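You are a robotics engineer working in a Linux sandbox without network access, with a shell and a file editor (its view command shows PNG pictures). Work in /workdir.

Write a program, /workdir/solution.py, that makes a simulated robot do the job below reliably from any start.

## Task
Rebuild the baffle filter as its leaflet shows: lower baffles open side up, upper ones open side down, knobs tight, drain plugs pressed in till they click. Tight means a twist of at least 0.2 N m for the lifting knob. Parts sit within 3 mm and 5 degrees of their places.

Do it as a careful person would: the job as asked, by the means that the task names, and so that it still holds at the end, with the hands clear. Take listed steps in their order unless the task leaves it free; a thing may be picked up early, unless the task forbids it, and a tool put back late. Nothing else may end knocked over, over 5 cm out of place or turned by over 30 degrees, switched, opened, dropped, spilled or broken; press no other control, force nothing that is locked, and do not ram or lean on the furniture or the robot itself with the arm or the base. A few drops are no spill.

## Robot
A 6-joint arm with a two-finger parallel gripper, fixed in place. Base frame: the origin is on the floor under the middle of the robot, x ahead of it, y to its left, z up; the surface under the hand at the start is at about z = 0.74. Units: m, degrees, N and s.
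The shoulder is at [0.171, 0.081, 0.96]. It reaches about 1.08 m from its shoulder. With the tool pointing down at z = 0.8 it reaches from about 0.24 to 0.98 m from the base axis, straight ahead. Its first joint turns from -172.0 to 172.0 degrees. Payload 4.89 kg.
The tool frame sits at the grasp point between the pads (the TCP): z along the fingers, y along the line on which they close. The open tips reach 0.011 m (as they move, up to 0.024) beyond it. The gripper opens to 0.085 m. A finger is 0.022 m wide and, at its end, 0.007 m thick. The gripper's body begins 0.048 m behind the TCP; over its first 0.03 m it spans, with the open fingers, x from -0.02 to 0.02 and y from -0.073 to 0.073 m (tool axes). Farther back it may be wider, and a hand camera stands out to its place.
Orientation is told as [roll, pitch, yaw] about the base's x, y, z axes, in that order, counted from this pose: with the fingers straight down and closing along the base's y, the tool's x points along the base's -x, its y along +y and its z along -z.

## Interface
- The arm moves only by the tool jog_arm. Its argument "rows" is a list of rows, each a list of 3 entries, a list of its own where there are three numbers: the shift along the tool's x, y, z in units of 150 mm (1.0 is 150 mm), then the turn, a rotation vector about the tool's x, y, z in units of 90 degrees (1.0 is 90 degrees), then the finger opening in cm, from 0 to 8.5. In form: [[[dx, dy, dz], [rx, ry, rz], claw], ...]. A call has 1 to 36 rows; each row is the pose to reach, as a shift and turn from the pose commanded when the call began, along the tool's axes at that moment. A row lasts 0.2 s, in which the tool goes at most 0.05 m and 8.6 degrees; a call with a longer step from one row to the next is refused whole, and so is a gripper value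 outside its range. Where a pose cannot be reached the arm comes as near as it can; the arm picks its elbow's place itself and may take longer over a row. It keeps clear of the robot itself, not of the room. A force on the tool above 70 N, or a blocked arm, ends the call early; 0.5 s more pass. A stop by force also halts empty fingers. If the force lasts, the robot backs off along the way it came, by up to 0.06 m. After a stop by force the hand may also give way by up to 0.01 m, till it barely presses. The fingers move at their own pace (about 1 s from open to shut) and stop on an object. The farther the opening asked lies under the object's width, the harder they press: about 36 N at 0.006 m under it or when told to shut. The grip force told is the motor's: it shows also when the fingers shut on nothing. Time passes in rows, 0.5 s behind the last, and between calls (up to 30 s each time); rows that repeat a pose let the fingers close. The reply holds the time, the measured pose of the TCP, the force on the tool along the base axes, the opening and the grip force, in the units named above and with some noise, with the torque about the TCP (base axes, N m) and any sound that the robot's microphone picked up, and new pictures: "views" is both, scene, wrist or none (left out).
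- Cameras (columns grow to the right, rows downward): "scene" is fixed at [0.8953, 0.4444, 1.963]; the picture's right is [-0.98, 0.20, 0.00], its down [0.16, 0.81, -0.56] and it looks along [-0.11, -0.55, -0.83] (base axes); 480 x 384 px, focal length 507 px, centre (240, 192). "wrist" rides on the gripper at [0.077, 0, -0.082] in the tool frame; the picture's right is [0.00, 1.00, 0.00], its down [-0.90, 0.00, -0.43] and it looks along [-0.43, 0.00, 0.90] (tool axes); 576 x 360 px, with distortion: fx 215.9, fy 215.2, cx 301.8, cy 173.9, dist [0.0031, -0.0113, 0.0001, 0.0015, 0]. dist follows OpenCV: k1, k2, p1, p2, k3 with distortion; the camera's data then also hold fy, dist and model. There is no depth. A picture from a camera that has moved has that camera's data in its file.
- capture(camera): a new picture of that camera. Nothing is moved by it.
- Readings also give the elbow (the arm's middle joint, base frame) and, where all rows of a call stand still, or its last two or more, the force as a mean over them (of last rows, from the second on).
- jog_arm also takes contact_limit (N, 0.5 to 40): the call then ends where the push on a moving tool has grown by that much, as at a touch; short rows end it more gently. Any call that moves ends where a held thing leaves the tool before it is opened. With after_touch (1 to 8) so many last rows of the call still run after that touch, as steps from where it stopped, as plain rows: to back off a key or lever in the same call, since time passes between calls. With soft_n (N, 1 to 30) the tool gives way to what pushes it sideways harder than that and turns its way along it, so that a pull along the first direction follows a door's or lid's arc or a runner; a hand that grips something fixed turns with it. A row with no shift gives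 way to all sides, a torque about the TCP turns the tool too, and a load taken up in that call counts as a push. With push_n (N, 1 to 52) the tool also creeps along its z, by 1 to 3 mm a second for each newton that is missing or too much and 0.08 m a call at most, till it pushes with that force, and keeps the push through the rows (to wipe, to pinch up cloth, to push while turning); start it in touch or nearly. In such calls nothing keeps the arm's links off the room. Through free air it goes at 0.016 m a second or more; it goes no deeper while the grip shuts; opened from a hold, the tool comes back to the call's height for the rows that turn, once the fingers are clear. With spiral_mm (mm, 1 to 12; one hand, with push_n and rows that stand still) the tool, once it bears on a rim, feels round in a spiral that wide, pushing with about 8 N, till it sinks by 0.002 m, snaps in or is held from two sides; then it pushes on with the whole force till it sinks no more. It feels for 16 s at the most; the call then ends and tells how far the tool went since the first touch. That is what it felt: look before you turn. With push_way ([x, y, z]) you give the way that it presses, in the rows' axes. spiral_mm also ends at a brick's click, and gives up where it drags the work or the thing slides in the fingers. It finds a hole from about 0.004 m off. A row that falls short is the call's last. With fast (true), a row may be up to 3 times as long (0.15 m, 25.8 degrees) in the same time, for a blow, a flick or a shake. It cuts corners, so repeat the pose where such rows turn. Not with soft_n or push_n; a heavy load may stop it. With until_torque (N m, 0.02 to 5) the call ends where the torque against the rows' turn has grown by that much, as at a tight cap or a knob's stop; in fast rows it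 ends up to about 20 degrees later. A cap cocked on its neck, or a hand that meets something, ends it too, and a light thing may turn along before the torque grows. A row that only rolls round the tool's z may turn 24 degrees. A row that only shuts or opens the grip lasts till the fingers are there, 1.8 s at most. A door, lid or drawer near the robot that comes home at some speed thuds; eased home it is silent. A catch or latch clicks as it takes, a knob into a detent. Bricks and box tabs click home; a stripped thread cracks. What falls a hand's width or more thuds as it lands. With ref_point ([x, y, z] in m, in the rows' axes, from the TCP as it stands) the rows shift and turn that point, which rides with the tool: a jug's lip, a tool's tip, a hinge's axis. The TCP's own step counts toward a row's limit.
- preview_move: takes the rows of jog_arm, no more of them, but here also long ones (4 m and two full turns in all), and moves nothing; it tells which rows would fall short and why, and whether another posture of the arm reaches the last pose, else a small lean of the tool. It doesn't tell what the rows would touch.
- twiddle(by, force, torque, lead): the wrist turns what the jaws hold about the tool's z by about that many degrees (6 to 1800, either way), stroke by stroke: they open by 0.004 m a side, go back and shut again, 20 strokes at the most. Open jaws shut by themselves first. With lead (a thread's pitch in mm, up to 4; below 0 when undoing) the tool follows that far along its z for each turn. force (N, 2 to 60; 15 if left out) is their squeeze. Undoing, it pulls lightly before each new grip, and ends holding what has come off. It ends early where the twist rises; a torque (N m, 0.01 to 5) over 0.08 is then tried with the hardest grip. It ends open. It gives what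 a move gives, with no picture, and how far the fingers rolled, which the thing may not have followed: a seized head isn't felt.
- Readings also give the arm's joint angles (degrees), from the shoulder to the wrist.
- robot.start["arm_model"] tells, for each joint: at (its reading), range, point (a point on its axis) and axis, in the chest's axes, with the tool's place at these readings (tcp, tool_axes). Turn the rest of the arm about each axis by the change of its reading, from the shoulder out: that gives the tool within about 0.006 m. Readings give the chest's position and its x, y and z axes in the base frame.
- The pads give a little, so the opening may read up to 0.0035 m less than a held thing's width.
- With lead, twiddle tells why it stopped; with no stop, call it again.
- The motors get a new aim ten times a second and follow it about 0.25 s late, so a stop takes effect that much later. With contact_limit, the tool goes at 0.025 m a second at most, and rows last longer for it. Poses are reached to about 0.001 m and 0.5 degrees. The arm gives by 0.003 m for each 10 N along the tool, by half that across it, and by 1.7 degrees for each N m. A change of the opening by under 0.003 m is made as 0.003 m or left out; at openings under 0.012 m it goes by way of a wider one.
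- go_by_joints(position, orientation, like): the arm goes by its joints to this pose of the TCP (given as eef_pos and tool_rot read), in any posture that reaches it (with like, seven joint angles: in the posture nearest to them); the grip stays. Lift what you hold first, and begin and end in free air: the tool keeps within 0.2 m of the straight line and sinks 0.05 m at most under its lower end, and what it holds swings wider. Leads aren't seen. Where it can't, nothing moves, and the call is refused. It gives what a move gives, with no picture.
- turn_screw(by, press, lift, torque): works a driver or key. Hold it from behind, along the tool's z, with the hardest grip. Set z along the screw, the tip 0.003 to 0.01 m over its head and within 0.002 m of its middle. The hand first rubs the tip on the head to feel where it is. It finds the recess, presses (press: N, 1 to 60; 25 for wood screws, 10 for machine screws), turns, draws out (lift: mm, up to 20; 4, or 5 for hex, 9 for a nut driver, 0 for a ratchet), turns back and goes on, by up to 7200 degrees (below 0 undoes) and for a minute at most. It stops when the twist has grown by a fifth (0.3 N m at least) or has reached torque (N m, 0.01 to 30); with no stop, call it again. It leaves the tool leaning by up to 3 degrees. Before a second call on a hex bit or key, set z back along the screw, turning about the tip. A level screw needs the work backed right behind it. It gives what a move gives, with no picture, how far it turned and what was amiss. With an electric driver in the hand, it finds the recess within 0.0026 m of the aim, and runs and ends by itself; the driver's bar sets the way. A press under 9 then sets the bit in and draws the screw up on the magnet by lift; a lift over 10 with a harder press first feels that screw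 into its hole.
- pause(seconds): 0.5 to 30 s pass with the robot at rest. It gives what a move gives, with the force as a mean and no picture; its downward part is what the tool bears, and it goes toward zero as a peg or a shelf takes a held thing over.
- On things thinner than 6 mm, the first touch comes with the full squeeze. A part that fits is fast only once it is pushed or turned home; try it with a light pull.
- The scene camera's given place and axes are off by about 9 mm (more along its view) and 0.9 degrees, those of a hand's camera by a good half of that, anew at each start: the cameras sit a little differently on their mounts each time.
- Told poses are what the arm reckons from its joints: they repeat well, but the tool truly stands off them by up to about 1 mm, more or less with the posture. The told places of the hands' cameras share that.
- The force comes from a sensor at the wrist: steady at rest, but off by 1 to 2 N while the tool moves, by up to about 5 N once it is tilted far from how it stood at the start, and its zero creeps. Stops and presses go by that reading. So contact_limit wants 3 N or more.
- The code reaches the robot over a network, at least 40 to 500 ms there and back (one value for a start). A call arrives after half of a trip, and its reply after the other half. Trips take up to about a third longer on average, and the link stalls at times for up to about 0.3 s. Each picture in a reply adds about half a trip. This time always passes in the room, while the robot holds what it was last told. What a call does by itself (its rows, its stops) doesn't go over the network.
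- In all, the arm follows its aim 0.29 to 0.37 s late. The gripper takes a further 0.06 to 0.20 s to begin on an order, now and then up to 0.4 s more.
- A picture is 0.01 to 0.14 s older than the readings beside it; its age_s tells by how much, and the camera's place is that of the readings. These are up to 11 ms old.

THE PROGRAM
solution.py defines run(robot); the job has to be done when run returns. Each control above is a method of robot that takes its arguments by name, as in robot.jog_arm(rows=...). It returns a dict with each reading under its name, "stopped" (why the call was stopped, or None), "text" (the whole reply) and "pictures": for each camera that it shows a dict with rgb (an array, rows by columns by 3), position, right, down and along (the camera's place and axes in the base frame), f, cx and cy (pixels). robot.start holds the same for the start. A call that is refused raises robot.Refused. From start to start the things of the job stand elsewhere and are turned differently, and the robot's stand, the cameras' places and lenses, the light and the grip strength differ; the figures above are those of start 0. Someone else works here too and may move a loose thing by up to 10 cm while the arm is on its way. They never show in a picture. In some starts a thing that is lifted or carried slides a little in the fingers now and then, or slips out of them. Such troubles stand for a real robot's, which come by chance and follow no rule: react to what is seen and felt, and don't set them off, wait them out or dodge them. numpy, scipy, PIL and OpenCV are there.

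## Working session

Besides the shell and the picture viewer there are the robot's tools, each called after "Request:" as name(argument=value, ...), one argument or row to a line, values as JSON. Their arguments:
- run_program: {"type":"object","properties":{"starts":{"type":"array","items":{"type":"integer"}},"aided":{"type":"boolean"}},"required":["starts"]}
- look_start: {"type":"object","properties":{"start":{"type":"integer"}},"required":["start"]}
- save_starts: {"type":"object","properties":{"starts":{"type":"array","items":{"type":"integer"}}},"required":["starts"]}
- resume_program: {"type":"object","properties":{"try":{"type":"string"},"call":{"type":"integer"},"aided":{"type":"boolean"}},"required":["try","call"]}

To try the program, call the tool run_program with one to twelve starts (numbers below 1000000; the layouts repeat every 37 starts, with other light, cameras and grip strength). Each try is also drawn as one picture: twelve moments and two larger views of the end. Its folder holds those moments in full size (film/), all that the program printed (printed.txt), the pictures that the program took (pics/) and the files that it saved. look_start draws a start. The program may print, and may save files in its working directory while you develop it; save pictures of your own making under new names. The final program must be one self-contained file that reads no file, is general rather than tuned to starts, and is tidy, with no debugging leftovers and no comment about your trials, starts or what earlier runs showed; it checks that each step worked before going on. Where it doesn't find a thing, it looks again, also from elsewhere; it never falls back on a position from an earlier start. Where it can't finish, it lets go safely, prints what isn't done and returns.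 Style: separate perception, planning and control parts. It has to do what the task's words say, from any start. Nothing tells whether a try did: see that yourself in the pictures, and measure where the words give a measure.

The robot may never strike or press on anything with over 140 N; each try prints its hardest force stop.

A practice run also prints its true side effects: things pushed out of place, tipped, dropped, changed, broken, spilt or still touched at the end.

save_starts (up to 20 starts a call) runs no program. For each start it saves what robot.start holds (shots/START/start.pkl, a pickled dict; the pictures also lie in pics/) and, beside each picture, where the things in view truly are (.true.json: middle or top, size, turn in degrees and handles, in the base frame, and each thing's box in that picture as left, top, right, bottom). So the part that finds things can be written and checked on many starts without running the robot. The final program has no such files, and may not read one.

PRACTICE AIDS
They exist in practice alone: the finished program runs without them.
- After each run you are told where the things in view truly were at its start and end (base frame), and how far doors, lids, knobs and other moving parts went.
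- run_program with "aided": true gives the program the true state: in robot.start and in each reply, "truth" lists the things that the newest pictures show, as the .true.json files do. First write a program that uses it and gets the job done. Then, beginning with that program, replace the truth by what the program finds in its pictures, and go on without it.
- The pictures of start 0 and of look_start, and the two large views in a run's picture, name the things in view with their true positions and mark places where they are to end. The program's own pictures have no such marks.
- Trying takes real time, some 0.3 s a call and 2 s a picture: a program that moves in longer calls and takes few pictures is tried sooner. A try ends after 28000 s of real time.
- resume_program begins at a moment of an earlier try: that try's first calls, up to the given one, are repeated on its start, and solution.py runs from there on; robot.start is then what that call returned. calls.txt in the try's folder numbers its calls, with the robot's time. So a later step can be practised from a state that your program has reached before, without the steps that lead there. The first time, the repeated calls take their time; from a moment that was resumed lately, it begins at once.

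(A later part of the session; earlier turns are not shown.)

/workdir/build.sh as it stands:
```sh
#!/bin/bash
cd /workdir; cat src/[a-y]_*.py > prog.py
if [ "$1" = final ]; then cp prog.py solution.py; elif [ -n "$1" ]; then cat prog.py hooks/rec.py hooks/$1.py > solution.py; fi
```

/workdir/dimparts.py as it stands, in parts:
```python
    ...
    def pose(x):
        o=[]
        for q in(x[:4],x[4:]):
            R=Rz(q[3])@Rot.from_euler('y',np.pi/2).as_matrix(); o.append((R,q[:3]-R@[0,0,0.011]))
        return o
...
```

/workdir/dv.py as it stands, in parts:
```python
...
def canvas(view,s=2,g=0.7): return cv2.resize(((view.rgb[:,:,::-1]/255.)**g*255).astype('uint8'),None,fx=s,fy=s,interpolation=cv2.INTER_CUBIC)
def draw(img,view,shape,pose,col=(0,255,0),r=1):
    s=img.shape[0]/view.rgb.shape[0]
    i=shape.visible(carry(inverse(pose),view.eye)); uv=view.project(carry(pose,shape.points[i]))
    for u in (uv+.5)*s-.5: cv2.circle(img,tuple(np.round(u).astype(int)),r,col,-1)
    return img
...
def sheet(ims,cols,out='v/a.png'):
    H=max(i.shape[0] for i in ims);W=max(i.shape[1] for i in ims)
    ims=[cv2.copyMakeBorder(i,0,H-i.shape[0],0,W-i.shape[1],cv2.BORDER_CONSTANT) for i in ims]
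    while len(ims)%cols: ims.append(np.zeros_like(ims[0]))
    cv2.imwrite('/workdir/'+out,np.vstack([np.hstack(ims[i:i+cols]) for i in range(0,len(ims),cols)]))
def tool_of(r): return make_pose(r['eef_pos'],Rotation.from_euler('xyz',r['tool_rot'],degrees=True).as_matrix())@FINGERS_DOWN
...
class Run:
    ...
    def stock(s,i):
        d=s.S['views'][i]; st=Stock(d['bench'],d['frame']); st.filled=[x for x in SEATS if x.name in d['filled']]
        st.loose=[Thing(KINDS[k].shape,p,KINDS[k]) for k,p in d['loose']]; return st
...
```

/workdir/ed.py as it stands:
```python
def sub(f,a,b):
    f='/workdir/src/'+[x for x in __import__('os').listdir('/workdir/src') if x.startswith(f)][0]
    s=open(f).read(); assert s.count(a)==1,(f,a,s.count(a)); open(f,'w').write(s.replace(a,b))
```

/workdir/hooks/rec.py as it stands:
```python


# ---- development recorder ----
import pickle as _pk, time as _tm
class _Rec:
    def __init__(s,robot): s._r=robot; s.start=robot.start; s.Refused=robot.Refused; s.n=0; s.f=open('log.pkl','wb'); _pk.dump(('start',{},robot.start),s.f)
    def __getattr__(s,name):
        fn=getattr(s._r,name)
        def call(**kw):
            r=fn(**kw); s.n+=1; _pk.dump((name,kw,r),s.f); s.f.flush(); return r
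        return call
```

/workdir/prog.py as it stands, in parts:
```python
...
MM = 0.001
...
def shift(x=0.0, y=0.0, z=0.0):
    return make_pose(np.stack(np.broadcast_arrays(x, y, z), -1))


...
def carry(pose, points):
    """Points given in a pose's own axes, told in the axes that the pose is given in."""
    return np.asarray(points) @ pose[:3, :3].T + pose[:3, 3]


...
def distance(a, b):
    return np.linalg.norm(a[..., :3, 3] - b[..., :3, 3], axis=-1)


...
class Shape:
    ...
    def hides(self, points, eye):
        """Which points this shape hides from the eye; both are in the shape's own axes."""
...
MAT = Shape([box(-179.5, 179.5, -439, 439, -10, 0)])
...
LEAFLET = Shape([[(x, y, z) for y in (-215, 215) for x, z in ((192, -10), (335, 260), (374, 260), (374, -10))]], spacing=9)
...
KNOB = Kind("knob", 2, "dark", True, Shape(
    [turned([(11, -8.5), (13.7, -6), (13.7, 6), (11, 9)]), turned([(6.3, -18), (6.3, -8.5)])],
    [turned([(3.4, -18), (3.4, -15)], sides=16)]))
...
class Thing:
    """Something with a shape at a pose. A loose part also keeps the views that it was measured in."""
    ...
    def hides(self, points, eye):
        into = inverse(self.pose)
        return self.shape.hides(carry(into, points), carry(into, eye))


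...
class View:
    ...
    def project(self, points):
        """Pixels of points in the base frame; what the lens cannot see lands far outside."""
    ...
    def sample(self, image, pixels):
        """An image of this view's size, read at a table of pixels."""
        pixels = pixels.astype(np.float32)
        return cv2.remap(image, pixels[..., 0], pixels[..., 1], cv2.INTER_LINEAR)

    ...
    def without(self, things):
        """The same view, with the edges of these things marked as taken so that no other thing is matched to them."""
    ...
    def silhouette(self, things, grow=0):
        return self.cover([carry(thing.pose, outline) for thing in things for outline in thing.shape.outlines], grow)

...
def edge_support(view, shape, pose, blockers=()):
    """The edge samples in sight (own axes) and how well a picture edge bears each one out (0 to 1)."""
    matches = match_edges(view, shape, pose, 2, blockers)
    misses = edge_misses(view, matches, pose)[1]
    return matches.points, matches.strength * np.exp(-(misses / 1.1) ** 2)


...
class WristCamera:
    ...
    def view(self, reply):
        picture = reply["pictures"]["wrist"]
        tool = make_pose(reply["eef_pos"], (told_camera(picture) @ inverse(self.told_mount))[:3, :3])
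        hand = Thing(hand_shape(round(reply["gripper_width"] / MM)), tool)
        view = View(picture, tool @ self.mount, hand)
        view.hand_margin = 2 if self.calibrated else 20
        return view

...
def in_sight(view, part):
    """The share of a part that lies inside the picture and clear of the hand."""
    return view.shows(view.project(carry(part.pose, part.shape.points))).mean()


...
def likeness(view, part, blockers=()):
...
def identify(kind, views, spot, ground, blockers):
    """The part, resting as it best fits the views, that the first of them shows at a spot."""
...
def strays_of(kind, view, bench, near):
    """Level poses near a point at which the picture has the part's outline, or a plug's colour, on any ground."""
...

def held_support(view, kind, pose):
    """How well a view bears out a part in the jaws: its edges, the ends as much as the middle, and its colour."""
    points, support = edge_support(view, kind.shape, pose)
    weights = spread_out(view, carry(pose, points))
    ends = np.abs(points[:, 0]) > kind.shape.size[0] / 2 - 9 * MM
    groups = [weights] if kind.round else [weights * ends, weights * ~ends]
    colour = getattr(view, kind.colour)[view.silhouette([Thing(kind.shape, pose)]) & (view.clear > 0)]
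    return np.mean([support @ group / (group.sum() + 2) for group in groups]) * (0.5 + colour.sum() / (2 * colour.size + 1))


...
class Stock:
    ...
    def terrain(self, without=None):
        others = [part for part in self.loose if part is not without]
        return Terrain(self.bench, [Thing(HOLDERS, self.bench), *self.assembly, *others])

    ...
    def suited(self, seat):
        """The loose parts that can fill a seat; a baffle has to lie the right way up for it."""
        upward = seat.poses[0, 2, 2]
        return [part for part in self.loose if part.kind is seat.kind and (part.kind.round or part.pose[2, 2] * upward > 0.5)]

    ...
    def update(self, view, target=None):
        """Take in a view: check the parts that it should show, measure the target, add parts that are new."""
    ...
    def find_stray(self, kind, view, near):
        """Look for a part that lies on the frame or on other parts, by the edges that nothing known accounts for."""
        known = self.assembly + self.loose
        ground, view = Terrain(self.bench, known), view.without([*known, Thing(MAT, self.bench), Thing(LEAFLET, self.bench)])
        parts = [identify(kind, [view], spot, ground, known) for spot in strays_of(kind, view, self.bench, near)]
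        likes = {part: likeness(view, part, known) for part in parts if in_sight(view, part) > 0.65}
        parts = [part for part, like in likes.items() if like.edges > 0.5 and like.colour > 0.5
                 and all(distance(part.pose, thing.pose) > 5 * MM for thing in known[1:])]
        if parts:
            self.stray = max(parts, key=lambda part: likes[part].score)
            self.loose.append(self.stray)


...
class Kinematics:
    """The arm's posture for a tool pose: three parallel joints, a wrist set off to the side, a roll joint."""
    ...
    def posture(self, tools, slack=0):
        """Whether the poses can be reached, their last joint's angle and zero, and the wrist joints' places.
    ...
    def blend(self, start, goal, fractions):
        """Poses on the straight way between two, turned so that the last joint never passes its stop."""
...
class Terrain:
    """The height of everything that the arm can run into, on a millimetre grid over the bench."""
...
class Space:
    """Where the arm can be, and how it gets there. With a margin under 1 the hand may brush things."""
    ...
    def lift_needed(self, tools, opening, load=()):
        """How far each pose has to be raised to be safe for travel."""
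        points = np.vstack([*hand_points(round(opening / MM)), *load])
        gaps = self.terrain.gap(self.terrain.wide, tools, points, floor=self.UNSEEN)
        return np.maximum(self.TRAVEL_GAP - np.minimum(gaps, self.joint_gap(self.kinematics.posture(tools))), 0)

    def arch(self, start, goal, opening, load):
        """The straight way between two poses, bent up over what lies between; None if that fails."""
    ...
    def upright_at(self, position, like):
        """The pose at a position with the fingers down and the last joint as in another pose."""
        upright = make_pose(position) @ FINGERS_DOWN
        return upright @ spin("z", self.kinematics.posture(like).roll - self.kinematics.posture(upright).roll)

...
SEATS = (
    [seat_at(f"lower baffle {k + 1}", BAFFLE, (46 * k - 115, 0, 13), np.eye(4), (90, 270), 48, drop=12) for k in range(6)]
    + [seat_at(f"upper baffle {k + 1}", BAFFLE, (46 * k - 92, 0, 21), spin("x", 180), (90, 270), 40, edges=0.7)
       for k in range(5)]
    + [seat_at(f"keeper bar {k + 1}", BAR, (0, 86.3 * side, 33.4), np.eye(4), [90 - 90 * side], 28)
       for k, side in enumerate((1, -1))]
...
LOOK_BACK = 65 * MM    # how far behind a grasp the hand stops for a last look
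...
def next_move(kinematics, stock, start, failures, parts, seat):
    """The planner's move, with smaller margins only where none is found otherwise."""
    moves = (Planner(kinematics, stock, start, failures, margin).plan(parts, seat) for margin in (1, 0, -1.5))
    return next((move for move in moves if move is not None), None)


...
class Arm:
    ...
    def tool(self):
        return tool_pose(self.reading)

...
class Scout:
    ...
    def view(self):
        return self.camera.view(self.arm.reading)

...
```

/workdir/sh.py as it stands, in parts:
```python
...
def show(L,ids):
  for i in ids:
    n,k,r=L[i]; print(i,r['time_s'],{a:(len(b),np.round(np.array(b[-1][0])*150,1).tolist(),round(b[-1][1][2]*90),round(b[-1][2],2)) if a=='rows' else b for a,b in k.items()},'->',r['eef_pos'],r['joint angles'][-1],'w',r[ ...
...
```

```bash
cd /workdir; export OMP_NUM_THREADS=1 OPENBLAS_NUM_THREADS=1; python3 - <<'E'
from ed import sub
sub('d_','''def held_support(view, kind, pose):''','''def shows_through(view, part, things):
    """How well the view bears out the edges of other things that the part would hide if it were there (0 to 1)."""
    inside = cv2.erode(view.silhouette([part]).astype(np.float32), np.ones((3, 3), np.uint8))
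    hidden = [np.zeros(6)]
    for thing in things:
        points, support = edge_support(view, thing.shape, thing.pose, [other for other in things if other is not thing])
        if len(points):
            points = carry(thing.pose, points)
            hidden.append(support[part.hides(points, view.eye) & (view.sample(inside, view.project(points)[None])[0] > 0.5)])
    return np.concatenate(hidden).mean()


def held_support(view, kind, pose):''')
sub('d_','''        ground, view = Terrain(self.bench, known), view.without([*known, Thing(MAT, self.bench), Thing(LEAFLET, self.bench)])
        parts = [identify(kind, [view], spot, ground, known) for spot in strays_of(kind, view, self.bench, near)]
        likes = {part: likeness(view, part, known) for part in parts if in_sight(view, part) > 0.65}
        parts = [part for part, like in likes.items() if like.edges > 0.5 and like.colour > 0.5
                 and all(distance(part.pose, thing.pose) > 5 * MM for thing in known[1:])]
''','''        ground, rest = Terrain(self.bench, known), view.without([*known, Thing(MAT, self.bench), Thing(LEAFLET, self.bench)])
        parts = [identify(kind, [rest], spot, ground, known) for spot in strays_of(kind, rest, self.bench, near)]
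        likes = {part: likeness(rest, part, known) for part in parts if in_sight(view, part) > 0.65}
        parts = [part for part, like in likes.items() if like.edges > 0.45 and like.colour > 0.5
                 and all(distance(part.pose, thing.pose) > 5 * MM for thing in known[1:])
                 and shows_through(view, part, known) < 0.35]
''')
E
./build.sh dbg; python3 t7.py | grep stray
```

```text
014_start76 30 baffle stray None 0.1 0.9 3.6s
012 343 drain plug stray [646. 293. 763.] 0.0 0.1 2.4s
012 93 baffle stray [619. 100. 781.] 0.0 0.9 3.5s
012 93 baffle stray None 0.1 0.9 3.5s
014_start82 207 knob stray None 0.0 0.1 3.0s
014_start82 124 keeper bar stray [656. 136. 783.] 0.0 1.1 1.7s
```

Request:
run_program(
  starts=[113],
)

```text
start 113: the program ran to its end; ended at 496 s after 183 calls; force stops 0; side effects: none; picture: runs/015_start113/film.png
truly, at the start (base frame, m): baffle middle [0.764, -0.134, 0.757], turned -45.0 degrees; baffle middle [0.806, -0.177, 0.757], turned -45.0 degrees; baffle middle [0.849, -0.219, 0.757], turned -45.0 degrees; baffle middle [0.891, -0.262, 0.757], turned -45.0 degrees; baffle middle [0.933, -0.304, 0.757], turned -45.0 degrees; baffle middle [1.048, -0.339, 0.754], turned 124.0 degrees; baffle middle [0.339, -0.559, 0.757], turned 135.0 degrees; baffle middle [0.382, -0.601, 0.757], turned 135.0 degrees; baffle middle [0.424, -0.643, 0.757], turned 135.0 degrees; baffle middle [0.467, -0.686, 0.757], turned 135.0 degrees; baffle middle [0.509, -0.728, 0.757], turned 135.0 degrees; keeper bar middle [0.717, -0.512, 0.755], turned -135.0 degrees; keeper bar middle [0.761, -0.556, 0.755], turned 45.0 degrees; lifting knob middle [0.629, -0.694, 0.763], turned -23.0 degrees; lifting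 knob middle [0.501, -0.799, 0.763], turned -11.0 degrees; drain plug middle [0.321, -0.693, 0.758], turned 132.0 degrees
truly, at the end (base frame, m): baffle middle [0.53, -0.487, 0.763], turned -135.0 degrees; baffle middle [0.563, -0.455, 0.763], turned 45.0 degrees; baffle middle [0.596, -0.422, 0.763], turned -135.0 degrees; baffle middle [0.628, -0.39, 0.763], turned -135.0 degrees; baffle middle [0.66, -0.357, 0.763], turned -135.0 degrees; baffle middle [0.693, -0.325, 0.763], turned 45.0 degrees; baffle middle [0.546, -0.471, 0.771], turned -135.0 degrees; baffle middle [0.578, -0.438, 0.771], turned -135.0 degrees; baffle middle [0.612, -0.406, 0.771], turned -135.0 degrees; baffle middle [0.644, -0.374, 0.771], turned -135.0 degrees; baffle middle [0.677, -0.341, 0.771], turned -135.0 degrees; keeper bar middle [0.55, -0.345, 0.783], turned -135.0 degrees; keeper bar middle [0.672, -0.467, 0.783], turned 45.0 degrees; lifting knob middle [0.545, -0.339, 0.802], turned -35.0 degrees; lifting knob middle [0.415, -0.577, 0.763], turned 135.0 degrees; drain plug middle [0.321, -0.693, 0.758], turned 132.0 degrees
lower baffle 3: stopped in row 4: the held thing left the tool; the commanded pose is now the measured one
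knob 2: there is no free way
knob 2: there is no free way
knob 2: there is no free way
knob 2: there is no free way
knob 2: there is no free way
knob 2: there is no free way
knob 2: there is no free way
knob 2: there is no free way
knob 2: there is no free way
Stopped: there is no free way.
Not done: knob 2, drain plug 1, drain plug 2.
```

```bash
cd /workdir; grep -v "frame True" runs/015_start113/trace.txt | cut -c1-170 | tail -90
```

```text
48/138 approach lower baffle 5 baffle[934, -304, 757]/0 lean 12>12 w30+16 cost 1.9
49/142 feel False left -0.6,0.2,-0.5 F 0.7,0.3,0
50/144 pick w 30.0 d 0.4,0,0.4 r 0,0,0
51/146 measure_held d 0.1,-0.7,0.2 r 0.1,-0.4,0.1 s0.53
52/150 feel True left -0.2,0.2,-2.8 F -0.2,0.3,0.3
53/151 lower True 0.4,0.2,0.7
55/156 shows_seated True d 0.4,0.2,1.2 r 0.4,-1.4,-0.2 e0.72 c1.00
60/176 approach lower baffle 6 baffle[1048, -339, 753]/13 lean 28>12 w1+16 cost 14.0
61/180 feel False left 0.3,-0.4,1.0 F 0.4,0.1,-0.1
62/182 pick w 2.0 d -0.2,0,-0.6 r 0,0,0
63/184 measure_held d 0.9,0.4,0 r 0.1,-0.4,1.0 s0.57
64/188 feel False left -0.3,-0.2,-0.3 F 2.7,2.0,1.0
64/188 lower True 0.3,0.2,10.3
66/191 shows_seated True d 0.3,0,2.1 r 0.3,2.9,0.2 e0.63 c1.00
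67/195 approach upper baffle 1 baffle[339, -559, 757]/180 lean 0>0 w30+16 cost 0.6
68/200 feel False left -0.3,0.3,0 F -0.3,0.5,0.4
69/201 pick w 30.0 d 0,0,0 r 0,0,0
70/204 measure_held d 0,-0.1,-0.3 r 0,0,0 s0.88
71/208 feel True left 0.2,0,-3.1 F 0.2,-0.3,0
72/209 lower True -0.2,0,0.6
74/212 shows_seated True d -0.1,0.2,0.6 r 0.3,0.2,0 e0.95 c1.00
75/215 approach upper baffle 2 baffle[382, -601, 757]/180 lean 0>0 w30+16 cost 0.6
76/220 feel False left 0,0.4,-0.7 F 0.5,0.2,0.4
77/222 pick w 30.0 d 0.3,0,0.7 r 0,0,0
78/225 measure_held d -0.2,-0.2,-0.6 r 0.1,-0.3,0.1 s0.85
79/228 feel True left 0.5,-0.2,-2.4 F 0.3,0.2,0.4
80/229 lower True -0.5,0.1,0
82/233 shows_seated True d -0.2,0.5,1.1 r 0.3,-0.3,0.3 e0.96 c1.00
83/236 approach upper baffle 3 baffle[424, -643, 757]/180 lean 0>0 w30+16 cost 0.6
84/242 feel False left 0.1,-0.2,0 F 0.2,0.2,0.3
85/243 pick w 30.0 d -0.1,0,0 r 0,0,0
86/246 measure_held d -0.2,-0.2,-0.3 r 0,-0.3,-0.1 s0.89
87/250 feel True left -0.2,0.7,-3.0 F 0,0.4,0.5
88/251 lower True 0.3,0.3,1.1
90/254 shows_seated True d 0.1,-0.3,0.7 r 0.2,0.1,0 e0.95 c1.00
91/257 approach upper baffle 4 baffle[467, -686, 757]/180 lean 0>0 w30+16 cost 0.6
92/262 feel False left -0.1,-0.3,0.2 F -0.2,0.4,0.1
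93/264 pick w 30.0 d -0.2,0,-0.2 r 0,0,0
94/267 measure_held d -0.3,-0.1,-0.3 r 0,-0.2,0.1 s0.88
95/270 feel True left -0.6,0.7,-3.1 F -0.7,1.0,3.1
96/272 lower True 0.6,-0.6,1.5
98/275 shows_seated True d 0,-0.5,0.8 r 0.4,-0.1,0.3 e0.95 c1.00
99/278 approach upper baffle 5 baffle[509, -728, 757]/180 lean 0>0 w30+16 cost 0.6
100/284 feel False left -0.4,-0.3,-0.9 F -0.1,0.1,0.6
101/285 pick w 30.0 d -0.5,0,0.9 r 0,0,0
102/288 measure_held d 0,-0.2,-0.4 r 0,-0.2,0.1 s0.86
103/292 feel True left -0.4,0.6,-3.0 F 0.1,0.5,1.0
104/293 lower True 0.3,-0.1,1.2
106/296 shows_seated True d 0.4,-0.5,0.9 r 0.3,0.1,0.1 e0.95 c1.00
107/299 approach keeper bar 1 keeper[717, -512, 755]/0 lean 0>0 w30+16 cost 1.3
108/304 feel False left -0.1,-0.8,0 F 0,-0.2,0.1
109/306 pick w 29.7 d -0.6,0,0 r 0,0,0
110/308 measure_held d -0.3,-0.1,-0.1 r 0,-0.3,-0.2 s0.69
111/311 feel True left -0.8,-0.2,-2.5 F 0.3,0.1,0.4
112/312 lower True -0.3,0.3,0.4
114/316 shows_seated True d 0,0.1,0 r 0,0.1,0 e0.83 c0.94
115/319 approach keeper bar 2 keeper[761, -556, 755]/0 lean 0>0 w30+16 cost 1.3
116/324 feel False left 0,0,0.8 F -0.3,0.1,0.2
117/325 pick w 29.7 d 0,0,-0.8 r 0,0,0
118/328 measure_held d 0.1,0.1,-0.1 r -0.1,-0.5,-0.1 s0.71
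119/330 feel False left -0.3,0.1,-2.3 F -1.4,1.0,3.8
119/330 lower True 0.3,-0.1,-0.2
121/335 shows_seated True d -0.2,-0.5,-0.4 r -0.3,0,0.1 e0.79 c0.41
122/338 approach knob 1 knob[628, -694, 768]/1 lean 0>1 w27+16 cost 0.1
123/342 feel False left -0.2,0.3,-0.1 F 0,0.4,0.2
124/344 pick w 28.1 d 0,0,0.1 r 0,0,0
125/347 measure_held d 0.1,0,0.1 r 0,-1.0,0 s0.79
126/349 feel True left 0.1,0.3,-3.3 F 0.2,0.4,1.1
127/355 press 9 : it sank and bears again, or is held from two sides; the comma z 831.5
127/355 lower True -0.2,-0.3,0.7
129/359 shows_seated True d -0.2,0,0.9 r -1.0,0.7,0 e0.78 c0.94
132/366 feel False left -0.1,0.3,-0.4 F 0.1,0.1,0.7
145/424 wind 31/165 stopped in row 12: the torque grew by th
159/440 tighten True 0.01* -0.00* 0.13 0.14 0.13 0.15 0.23 0.25 0.20 0.26 0.24 0.39
161/443 shows_seated True d 0.1,0.2,1.0 r -0.7,-0.2,0 e0.64 c0.92
168/467 approach knob 2 knob[501, -797, 763]/89 STAGE lean 48>41 w27+10 cost 7.2
169/471 feel False left -0.1,-0.4,0.2 F 2.9,1.0,-0.5
170/472 pick w 27.1 d 0.1,0,-0.1 r 0,0,0
171/476 measure_held d -0.2,-0.1,-0.1 r 0,0.2,0 s0.24
172/479 feel True left -0.2,-0.3,-1.5 F 0.9,1.8,0.3
174/482 approach RAISED Setback there is no free way
175/486 approach RAISED Setback there is no free way
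176/487 approach RAISED Setback there is no free way
177/488 approach RAISED Setback there is no free way
178/489 approach RAISED Setback there is no free way
179/491 approach RAISED Setback there is no free way
180/492 approach RAISED Setback there is no free way
181/493 approach RAISED Setback there is no free way
182/495 approach RAISED Setback there is no free way
183/496 end
```

View /workdir/runs/015_start113/film.png

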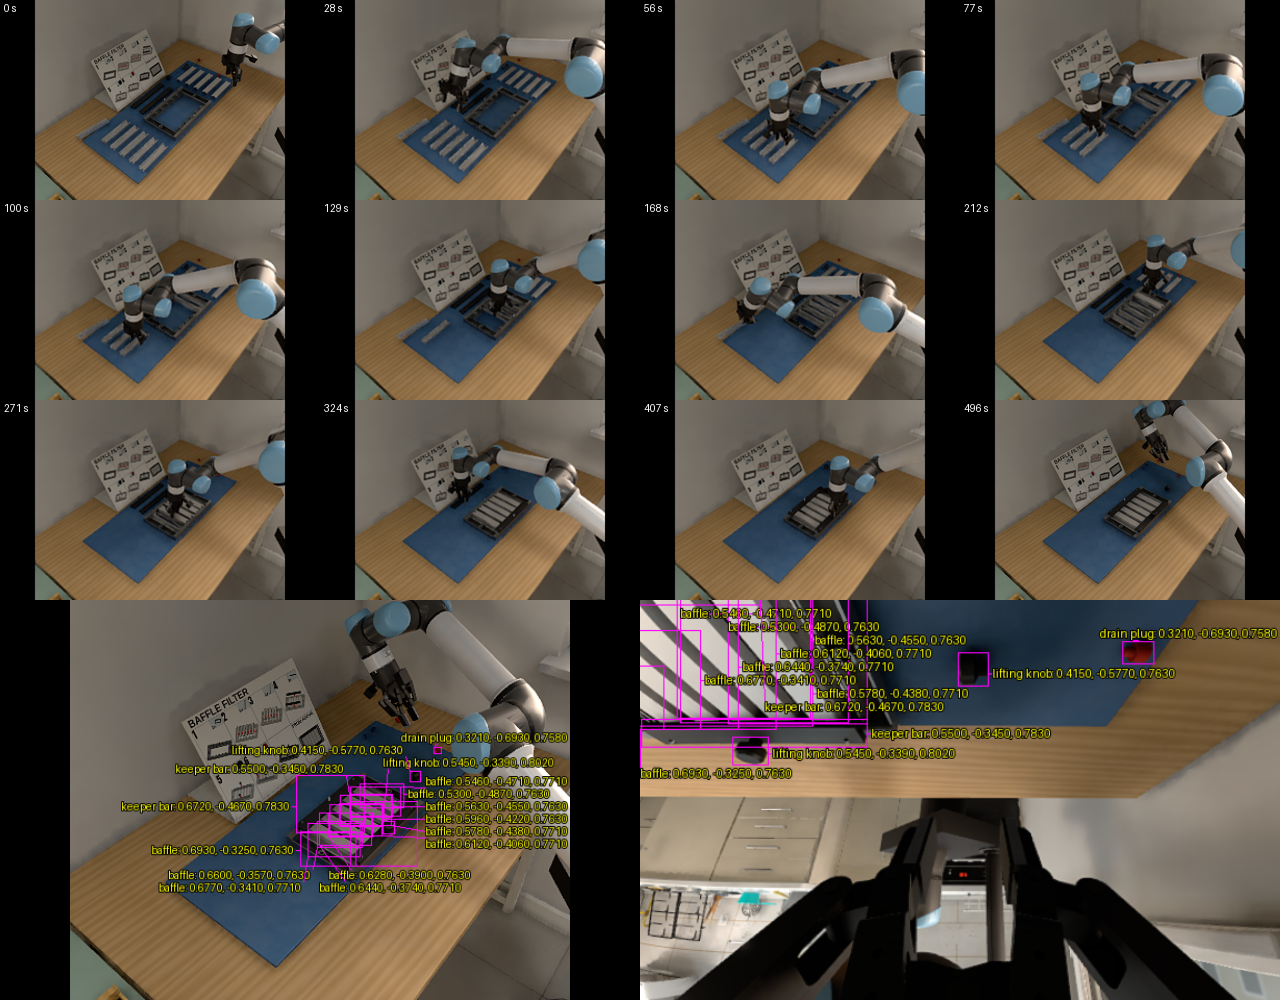

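```bash
cd /workdir; export OMP_NUM_THREADS=1 OPENBLAS_NUM_THREADS=1; grep -v "frame True" runs/015_start113/trace.txt | cut -c1-260 | head -42; cat sh.py; time python3 replay.py 015_start113
```

```text
9/28 survey keeper[761, -556, 755]/0 keeper[717, -512, 755]/0 baffle[934, -304, 757]/0 baffle[892, -262, 757]/0 knob[628, -694, 768]/0 baffle[848, -218, 757]/0 baffle[1048, -340, 753]/13 baffle[764, -135, 757]/0 baffle[807, -178, 757]/0 baffle[424, -644, 757]/
10/35 approach lower baffle 1 baffle[765, -136, 757]/0 lean 0>0 w30+16 cost 1.6
11/40 feel False left -0.5,-0.1,0 F -0.3,0.4,0.4
12/42 pick w 30.0 d -0.4,0,0 r 0,0,0
13/45 measure_held d -0.3,0.2,0.3 r -0.2,-0.8,0.2 s0.65
14/49 feel False left -0.1,0.1,0.4 F -0.5,0.7,-0.1
14/49 lower True 0.1,-0.1,9.5
16/52 shows_seated True d 0.3,0.3,1.9 r -1.1,-1.5,0.3 e0.73 c0.99
17/56 approach lower baffle 2 baffle[807, -178, 757]/0 lean 0>0 w30+16 cost 0.8
18/60 feel False left -0.3,0.2,0.3 F 0.1,-0.2,0.5
19/62 pick w 30.0 d -0.1,0,-0.3 r 0,0,0
20/65 measure_held d 0.2,-0.7,0 r 0.2,-0.7,-0.1 s0.59
21/69 feel True left 0.1,0.2,-2.6 F -0.2,0.4,1.4
22/70 lower True 0,-0.3,0.5
24/74 shows_seated True d 0.2,-0.6,0.6 r 0,-1.5,-0.1 e0.71 c1.00
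25/77 approach lower baffle 3 baffle[849, -220, 757]/0 lean 0>0 w30+16 cost 0.6
26/82 feel False left 0.5,0.2,0 F -0.2,-0.2,0.5
27/84 pick w 30.0 d -0.5,0,0 r 0,0,0
28/86 jog stopped in row 4: the held thing left the tool; the commanded pose is now the measured one
28/86 insert RAISED Interrupted stopped in row 4: the held thing left the tool; the commanded pose is now the measured one
28/86 place RAISED Interrupted stopped in row 4: the held thing left the tool; the commanded pose is now the measured one
31/91 shows_seated False d 0.1,0.1,0.2 r 1.0,0.2,0 e0.33 c0.27
31/91 inspect baffle[934, -304, 757]/0 baffle[892, -262, 757]/0 baffle[1048, -340, 753]/13 baffle[424, -644, 757]/180 baffle[509, -729, 757]/180 baffle[382, -601, 757]/180 baffle[466, -686, 757]/180 baffle[339, -559, 757]/180 baffle[846, -221, 757]/0
32/94 approach lower baffle 3 baffle[846, -221, 757]/0 lean 0>0 w30+16 cost 0.6
33/100 feel False left 0.1,0.1,0.2 F -0.2,0.4,0.4
34/101 pick w 30.0 d -0.1,0,-0.2 r 0,0,0
35/104 measure_held d 0.4,-0.6,-0.1 r 0.1,-0.3,0.1 s0.60
36/108 feel True left -0.6,-0.1,-3.0 F -0.2,-0.1,0.5
37/109 lower True 0.6,0,0.5
39/113 shows_seated True d 0.1,-0.7,0.4 r -0.1,-1.8,0.1 e0.73 c1.00
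40/116 approach lower baffle 4 baffle[891, -262, 757]/0 lean 0>0 w30+16 cost 0.6
41/121 feel False left -0.2,0,0.3 F -0.1,-0.1,0.1
42/122 pick w 30.0 d 0.1,0,-0.3 r 0,0,0
43/126 measure_held d 0.3,-0.6,0.1 r 0,-0.5,0 s0.59
44/129 feel True left -0.2,0.1,-2.9 F -0.4,0.4,1.8
45/130 lower True 0,-0.4,1.0
47/134 shows_seated True d -0.3,-0.5,0.9 r 0,-1.1,0 e0.72 c1.00
48/138 approach lower baffle 5 baffle[934, -304, 757]/0 lean 12>12 w30+16 cost 1.9
49/142 feel False left -0.6,0.2,-0.5 F 0.7,0.3,0
50/144 pick w 30.0 d 0.4,0,0.4 r 0,0,0
51/146 measure_held d 0.1,-0.7,0.2 r 0.1,-0.4,0.1 s0.53
52/150 feel True left -0.2,0.2,-2.8 F -0.2,0.3,0.3
from dv import *
def show(L,ids):
  for i in ids:
    n,k,r=L[i]; print(i,r['time_s'],{a:(len(b),np.round(np.array(b[-1][0])*150,1).tolist(),round(b[-1][1][2]*90),round(b[-1][2],2)) if a=='rows' else b for a,b in k.items()},'->',r['eef_pos'],r['joint angles'][-1],'w',r['gripper_width'],r['grip_force'],'F',r['force'],'T',r['torque'],r.get('heard'),(r['stopped'] or '')[:150])
if __name__=='__main__':
  A=log('014_start76'); show(A,range(27,33)); B=log('014_start82'); print(); show(B,[113,114,115,166,167,168,169,170,171,191,192,193,194,195,196,197])
  for i,(n,k,r) in enumerate(A):
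    if 'left' in (r.get('stopped') or ''): show(A,[i-1,i])
  ims=[]
  for L,ids in ((A,(27,30)),(B,(200,203,206,207))):
    for i in ids: ims.append(cv2.resize(canvas(WristCamera(L[0][2]).view(L[i][2]),1,0.6),None,fx=1.1,fy=1.1))
  sheet(ims,2)
lower baffle 3: stopped in row 4: the held thing left the tool; the commanded pose is now the measured one
knob 2: there is no free way
knob 2: there is no free way
knob 2: there is no free way
knob 2: there is no free way
knob 2: there is no free way
knob 2: there is no free way
knob 2: there is no free way
knob 2: there is no free way
knob 2: there is no free way
Stopped: there is no free way.
Not done: knob 2, drain plug 1, drain plug 2.
015_start113 183 184 60
real	0m51.571s
user	0m50.898s
sys	0m0.764s
```

```bash
cd /workdir; export OMP_NUM_THREADS=1 OPENBLAS_NUM_THREADS=1; cat > t.py <<'E'
from dv import *
from sh import show
R=Run('015_start113'); L=R.L
show(L,range(168,177))
st=R.stock(175); kin=Kinematics(L[0][2]); aim=tool_of(L[174][2]); 
seat=SEATS[14]; parts=st.suited(seat); print([np.round(p.pose,3) for p in parts])
m=next_move(kin,st,aim,[],parts,seat); sp=Space(kin,st.terrain())
goal=m.grasp.tool@shift(z=-LOOK_BACK); print(aim,goal,m.seat,m.cost, kin.posture(aim).roll,kin.posture(goal).roll, L[174][2]['joint angles'])
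def dbg(a,b):
    t=kin.blend(a,b,np.linspace(0,1,49)); l=sp.lift_needed(t,0.045); P=kin.posture(t,slack=1)
    print('lift',np.round(l[::6],3),'reach',P.reachable[::4].astype(int)); 
    w=t[:,:3,3]-kin.HAND_LENGTH*t[:,:3,2]-kin.shoulder; print('radius',np.round(np.hypot(w[::6,0],w[::6,1]),3),'span',np.round(np.linalg.norm(P.joints[::6,2]-kin.shoulder,axis=1),3), sp.arch(a,b,.045,()) is not None)
dbg(aim,goal)
middle = carry(sp.terrain.bench, (-0.1, 0, 0.16)); stops=[aim,*(sp.upright_at(middle,p) for p in (aim,goal)),goal]
for a,b in zip(stops,stops[1:]): dbg(a,b)
ims=[canvas(R.view(i),1.2) for i in (168,171,174,175)]; sheet(ims,2)
E
python3 t.py
```

```text
168 467.0 {'rows': (12, [0.6, -58.8, 5.8], 122, 3.74), 'fast': True, 'views': 'wrist'} -> [0.4436, -0.7873, 0.8225] 111.4 w 0.0376 0.1 F [2.9, 1.4, -0.8] T [-0.19, 0.14, -0.18] None 
169 470.8 {'rows': (14, [0.2, -0.2, 64.9], 0, 3.74), 'contact_limit': 5} -> [0.4915, -0.7945, 0.7791] 116.0 w 0.0376 0.1 F [2.9, 1.0, -0.5] T [-0.16, 0.15, -0.14] None 
170 472.4 {'rows': (1, [0.0, -0.0, 0.0], 0, 0.0)} -> [0.4914, -0.7951, 0.7793] 116.0 w 0.0271 37.2 F [2.8, 1.1, -0.5] T [-0.17, 0.16, -0.14] None 
171 475.8 {'rows': (12, [-46.3, -190.5, -87.2], 39, 0.0), 'fast': True, 'views': 'wrist'} -> [0.428, -0.5917, 0.8035] 165.1 w 0.0271 36.9 F [1.2, 1.1, 0.0] T [-0.06, 0.19, 0.23] None 
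172 478.6 {'rows': (7, [19.1, -0.4, 22.2], 0, 0.0), 'contact_limit': 4} -> [0.4283, -0.5909, 0.7757] 165.1 w 0.0271 37.0 F [0.9, 1.8, 0.3] T [-0.11, 0.21, 0.27] None stopped in row 7: the force on the tool changed by as much as was asked; the commanded pose now lies on the row's line, as far along as the tool got
173 479.9 {'rows': (1, [0.0, -0.0, 0.0], 0, 3.44)} -> [0.4283, -0.5909, 0.7757] 165.1 w 0.034 0.2 F [1.5, 1.8, -0.3] T [-0.11, 0.25, 0.3] None 
174 482.2 {'rows': (7, [0.0, -0.0, -65.0], 0, 3.44), 'views': 'wrist'} -> [0.4579, -0.6215, 0.8246] 165.8 w 0.034 0.0 F [0.9, 1.3, 0.0] T [-0.07, 0.17, 0.22] None 
175 485.5 {'rows': (2, [-19.8, 0.0, -22.6], 0, 3.44)} -> [0.4566, -0.6199, 0.8539] 165.8 w 0.034 0.1 F [1.4, 1.2, -0.3] T [-0.05, 0.25, 0.25] None 
176 486.6 {'rows': (2, [-19.8, 0.0, -22.6], 0, 3.44)} -> [0.4566, -0.6198, 0.8538] 165.8 w 0.034 0.1 F [1.6, 1.4, -0.3] T [-0.07, 0.25, 0.27] None Traceback (most recent call last):
  File "/workdir/t.py", line 5, in <module>
    st=R.stock(175); kin=Kinematics(L[0][2]); aim=tool_of(L[174][2]);
  File "/workdir/dv.py", line 66, in stock
    d=s.S['views'][i]; st=Stock(d['bench'],d['frame']); st.filled=[x for x in SEATS if x.name in d['filled']]
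      ~~~~~~~~~~~~^^^
KeyError: 175
```

View /workdir/v/a.png

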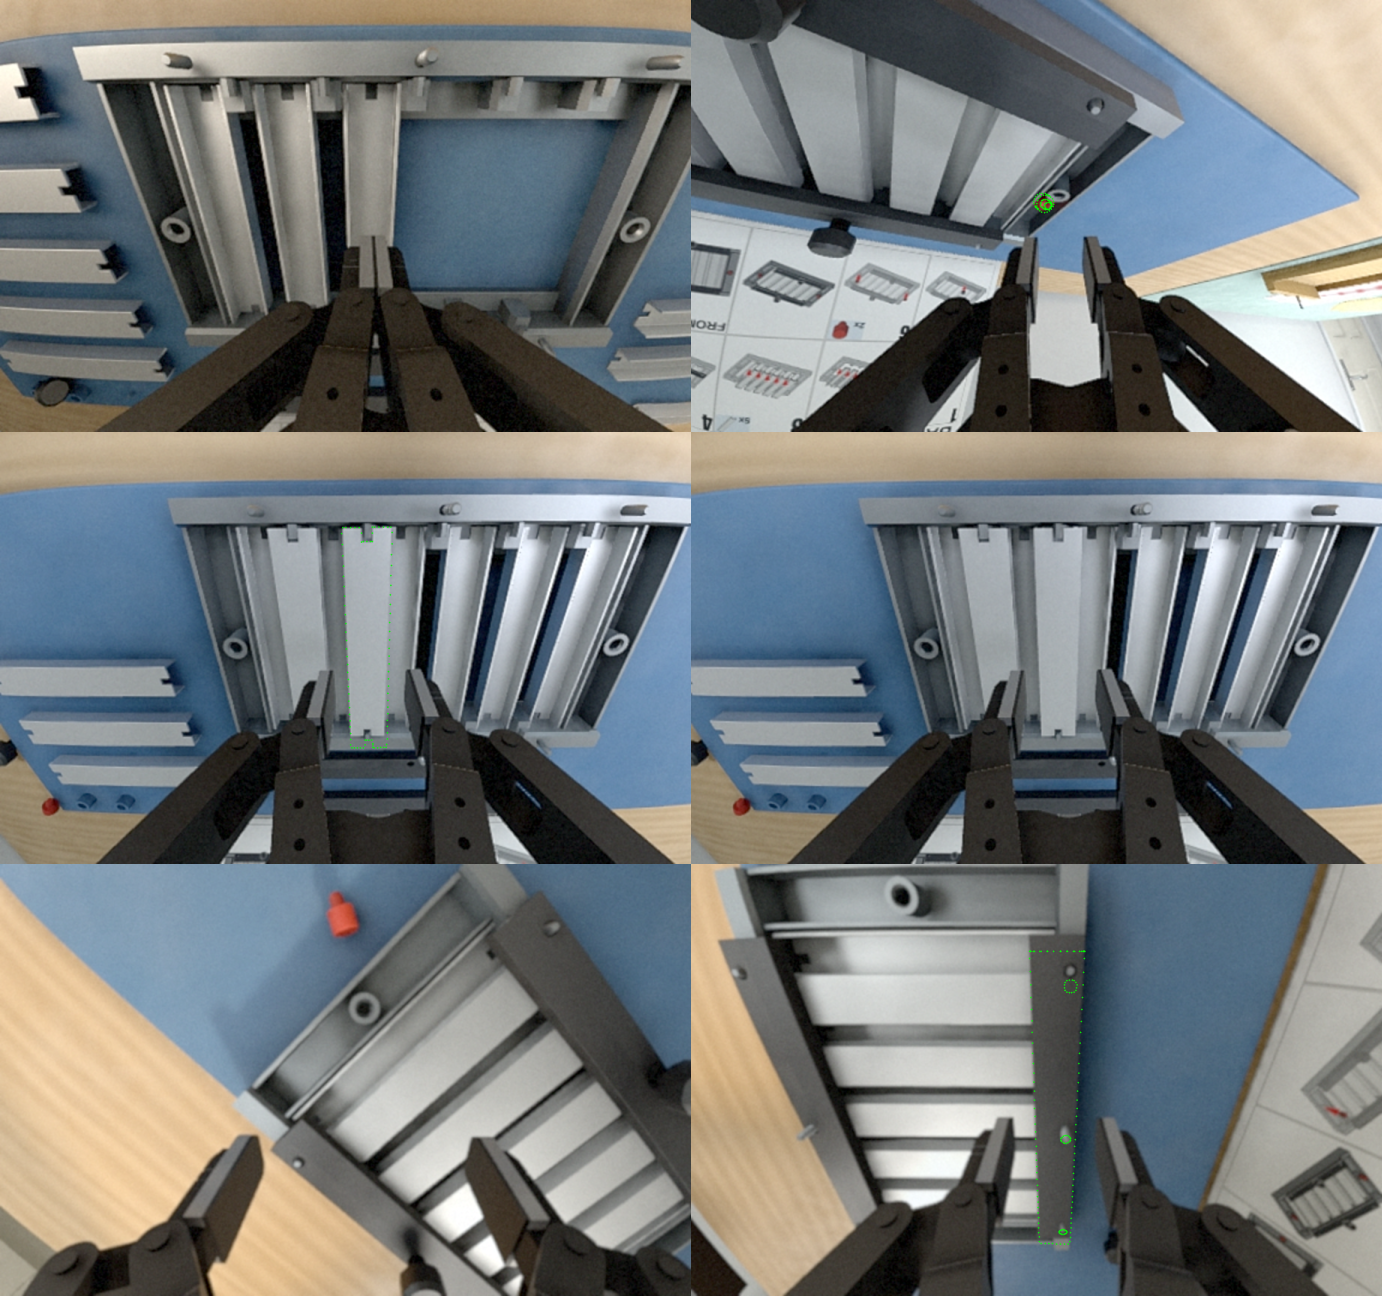

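```bash
cd /workdir; export OMP_NUM_THREADS=1 OPENBLAS_NUM_THREADS=1; cat > t.py <<'E'
from dv import *
from sh import show
R=Run('015_start113'); L=R.L
print(L[175][2]['text']); print(L[176][2]['text']); print(L[183][2]['text'])
st=R.stock(174); kin=Kinematics(L[0][2]); aim=tool_of(L[174][2]); print(kin.shoulder)
v=R.view(174); st.update(v)
seat=SEATS[14]; parts=st.suited(seat); print([np.round(p.pose,3) for p in parts])
m=next_move(kin,st,aim,[],parts,seat); sp=Space(kin,st.terrain())
goal=m.grasp.tool@shift(z=-LOOK_BACK); print(aim,goal,m.seat,m.cost, kin.posture(aim).roll,kin.posture(goal).roll, L[174][2]['joint angles'])
def dbg(a,b):
    t=kin.blend(a,b,np.linspace(0,1,49)); l=sp.lift_needed(t,0.045); P=kin.posture(t,slack=1)
    print('lift',np.round(l[::6],3),'reach',P.reachable[::4].astype(int)); 
    w=t[:,:3,3]-kin.HAND_LENGTH*t[:,:3,2]-kin.shoulder; print('radius',np.round(np.hypot(w[::6,0],w[::6,1]),3),'span',np.round(np.linalg.norm(P.joints[::6,2]-kin.shoulder,axis=1),3), sp.arch(a,b,.045,()) is not None)
dbg(aim,goal)
middle = carry(sp.terrain.bench, (-0.1, 0, 0.16)); stops=[aim,*(sp.upright_at(middle,p) for p in (aim,goal)),goal]
for a,b in zip(stops,stops[1:]): dbg(a,b)
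ims=[canvas(R.view(i),1.2) for i in (168,171,174)]; sheet(ims,2)
E
python3 t.py
```

```text
time_s: 485.5
eef_pos: [0.4566, -0.6199, 0.8539]
tool_rot: [0.1, -41.1, 134.7]
force: [1.4, 1.2, -0.3]
torque: [-0.05, 0.25, 0.25]
gripper_width: 0.034
grip_force: 0.1
joint angles: [-63.8, 79.6, 0.0, 1.1, 41.2, 102.2, 165.8]
elbow: [0.2511, -0.372, 1.0369]
joints allow a turn about the tool's z of: [0.0, 0.0]
chest position: [0.0, -0.0001, 0.9601]
chest axes: [[1.0, 0.0, 0.0], [0.0, 1.0, 0.0], [0.0, 0.0, 1.0]]
time_s: 486.6
eef_pos: [0.4566, -0.6198, 0.8538]
tool_rot: [0.1, -41.1, 134.7]
force: [1.6, 1.4, -0.3]
torque: [-0.07, 0.25, 0.27]
gripper_width: 0.034
grip_force: 0.1
joint angles: [-63.8, 79.6, 0.0, 1.2, 41.1, 102.2, 165.8]
elbow: [0.2511, -0.372, 1.0369]
out of reach, approached as far as the arm can: row 1 (row 1: joint 3 at its end (1 is at the shoulder); short by 0.015 m and 0.0 degrees)
joints allow a turn about the tool's z of: [10.0, -340.0]
chest position: [0.0, -0.0001, 0.9601]
chest axes: [[1.0, 0.0, 0.0], [0.0, 1.0, 0.0], [0.0, 0.0, 1.0]]
time_s: 495.9
eef_pos: [0.4483, -0.608, 0.9497]
tool_rot: [0.4, -39.2, 135.2]
force: [1.4, 1.1, -0.1]
torque: [-0.05, 0.21, 0.21]
gripper_width: 0.034
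grip_force: 0.0
joint angles: [-64.0, 72.5, 0.0, 1.2, 36.1, 102.4, 164.9]
elbow: [0.2442, -0.3612, 1.0881]
out of reach, approached as far as the arm can: row 1 (row 1: joint 3 at its end (1 is at the shoulder); short by 0.007 m and 0.0 degrees)
joints allow a turn about the tool's z of: [10.0, -340.0]
chest position: [0.0, -0.0001, 0.9601]
chest axes: [[1.0, 0.0, 0.0], [0.0, 1.0, 0.0], [0.0, 0.0, 1.0]]
[ 0.06   -0.0001  0.9601]
[array([[ 1.   ,  0.008, -0.015,  0.417],
       [ 0.008, -1.   , -0.005, -0.579],
       [-0.015,  0.004, -1.   ,  0.759],
       [ 0.   ,  0.   ,  0.   ,  1.   ]])]
[[ 0.5292 -0.71   -0.4646  0.4579]
 [-0.5348 -0.7042  0.467  -0.6215]
 [-0.6587  0.0013 -0.7524  0.8246]
 [ 0.      0.      0.      1.    ]] [[ 0.3935 -0.707   0.5876  0.3704]
 [-0.3768 -0.707  -0.5985 -0.5313]
 [ 0.8386  0.0141 -0.5446  0.8092]
 [ 0.      0.      0.      1.    ]] None 5.582075172150848 165.8459374582423 154.86313997212935 [-63.8, 78.3, 0.0, 8.1, 46.8, 102.2, 165.8]
lift [0. 0. 0. 0. 0. 0. 0. 0. 0.] reach [0 1 1 1 1 1 1 1 1 1 1 1 1]
radius [0.894 0.852 0.796 0.725 0.644 0.566 0.502 0.456 0.421] span [0.815 0.765 0.702 0.624 0.537 0.458 0.401 0.367 0.349] False
lift [0. 0. 0. 0. 0. 0. 0. 0. 0.] reach [0 1 1 1 1 1 1 1 1 1 1 1 1]
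radius [0.894 0.864 0.832 0.8   0.767 0.735 0.705 0.676 0.65 ] span [0.815 0.782 0.748 0.715 0.682 0.651 0.621 0.594 0.57 ] False
lift [0. 0. 0. 0. 0. 0. 0. 0. 0.] reach [1 1 1 1 1 1 1 1 1 1 1 1 1]
radius [0.65 0.65 0.65 0.65 0.65 0.65 0.65 0.65 0.65] span [0.57 0.57 0.57 0.57 0.57 0.57 0.57 0.57 0.57] True
lift [0. 0. 0. 0. 0. 0. 0. 0. 0.] reach [1 1 1 1 1 1 1 1 1 1 1 1 1]
radius [0.65  0.614 0.576 0.539 0.504 0.473 0.449 0.431 0.421] span [0.57  0.526 0.483 0.44  0.402 0.372 0.352 0.344 0.349] True
```

```bash
cd /workdir; export OMP_NUM_THREADS=1 OPENBLAS_NUM_THREADS=1; cat > t.py <<'E'
from dv import *
from sh import show
R=Run('015_start113'); L=R.L
for i in range(174,184): print(i,len(L[i][1]['rows']),L[i][2]['eef_pos'],L[i][2]['tool_rot'],[l for l in L[i][2]['text'].split('\n') if 'reach' in l], [k for k in L[i][2] if k not in L[173][2]])
st=R.stock(174); v=R.view(174)
n,k,h0,h1,s=R.S['held'][-1]; print(n,s)
part=Thing(KNOB.shape,tool_of(L[173][2])@h0,KNOB); print(part.pose); st.loose.append(part)
im=[canvas(R.view(168),2),draw(canvas(R.view(171),2),R.view(171),KNOB.shape,R.view(171).hand.pose@h0)]
im.append(draw(canvas(v,2),v,KNOB.shape,part.pose)); print(likeness(v,part))
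st.update(v,part); print(part.pose, likeness(v,part)); im.append(draw(canvas(v,2),v,KNOB.shape,part.pose))
sheet([i[100:620,250:950] for i in im],2)
E
python3 t.py
```

```text
174 7 [0.4579, -0.6215, 0.8246] [0.1, -41.2, 134.7] [] []
175 2 [0.4566, -0.6199, 0.8539] [0.1, -41.1, 134.7] [] []
176 2 [0.4566, -0.6198, 0.8538] [0.1, -41.1, 134.7] ['out of reach, approached as far as the arm can: row 1 (row 1: joint 3 at its end (1 is at the shoulder); short by 0.015 m and 0.0 degrees)'] ['out of reach, approached as far as the arm can']
177 2 [0.4565, -0.6187, 0.8687] [0.1, -40.7, 134.8] ['out of reach, approached as far as the arm can: row 2 (row 2: joint 3 at its end (1 is at the shoulder); short by 0.015 m and 0.0 degrees)'] ['out of reach, approached as far as the arm can']
178 2 [0.455, -0.6174, 0.8833] [0.2, -40.5, 134.8] ['out of reach, approached as far as the arm can: row 2 (row 2: joint 3 at its end (1 is at the shoulder); short by 0.015 m and 0.0 degrees)'] ['out of reach, approached as far as the arm can']
179 2 [0.454, -0.6157, 0.8978] [0.3, -40.2, 134.8] ['out of reach, approached as far as the arm can: row 2 (row 2: joint 3 at its end (1 is at the shoulder); short by 0.016 m and 0.0 degrees)'] ['out of reach, approached as far as the arm can']
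180 2 [0.4526, -0.6134, 0.9122] [0.3, -40.0, 134.8] ['out of reach, approached as far as the arm can: row 2 (row 2: joint 3 at its end (1 is at the shoulder); short by 0.016 m and 0.0 degrees)'] ['out of reach, approached as far as the arm can']
181 2 [0.4513, -0.6119, 0.9275] [0.4, -39.4, 134.8] ['out of reach, approached as far as the arm can: row 2 (row 2: joint 3 at its end (1 is at the shoulder); short by 0.016 m and 0.0 degrees)'] ['out of reach, approached as far as the arm can']
182 2 [0.4495, -0.6094, 0.9417] [0.4, -39.3, 134.8] ['out of reach, approached as far as the arm can: row 2 (row 2: joint 3 at its end (1 is at the shoulder); short by 0.016 m and 0.0 degrees)'] ['out of reach, approached as far as the arm can']
183 5 [0.4483, -0.608, 0.9497] [0.4, -39.2, 135.2] ['out of reach, approached as far as the arm can: row 1 (row 1: joint 3 at its end (1 is at the shoulder); short by 0.007 m and 0.0 degrees)'] ['out of reach, approached as far as the arm can']
171 0.2398782397548643
[[-0.7064 -0.7078  0.0008  0.417 ]
 [ 0.7078 -0.7064  0.0011 -0.5796]
 [-0.0002  0.0013  1.      0.7654]
 [ 0.      0.      0.      1.    ]]
Likeness(score=np.float64(52.77095215655783), edges=np.float64(0.32535511051625243), colour=np.float64(0.8758717811054644))
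[[ 0.0117 -0.6971  0.7169  0.4185]
 [ 0.009   0.717   0.697  -0.5739]
 [-0.9999 -0.0017  0.0147  0.7634]
 [ 0.      0.      0.      1.    ]] Likeness(score=np.float64(82.24277879695312), edges=np.float64(0.6765761481544622), colour=np.float64(0.9536413534900305))
```

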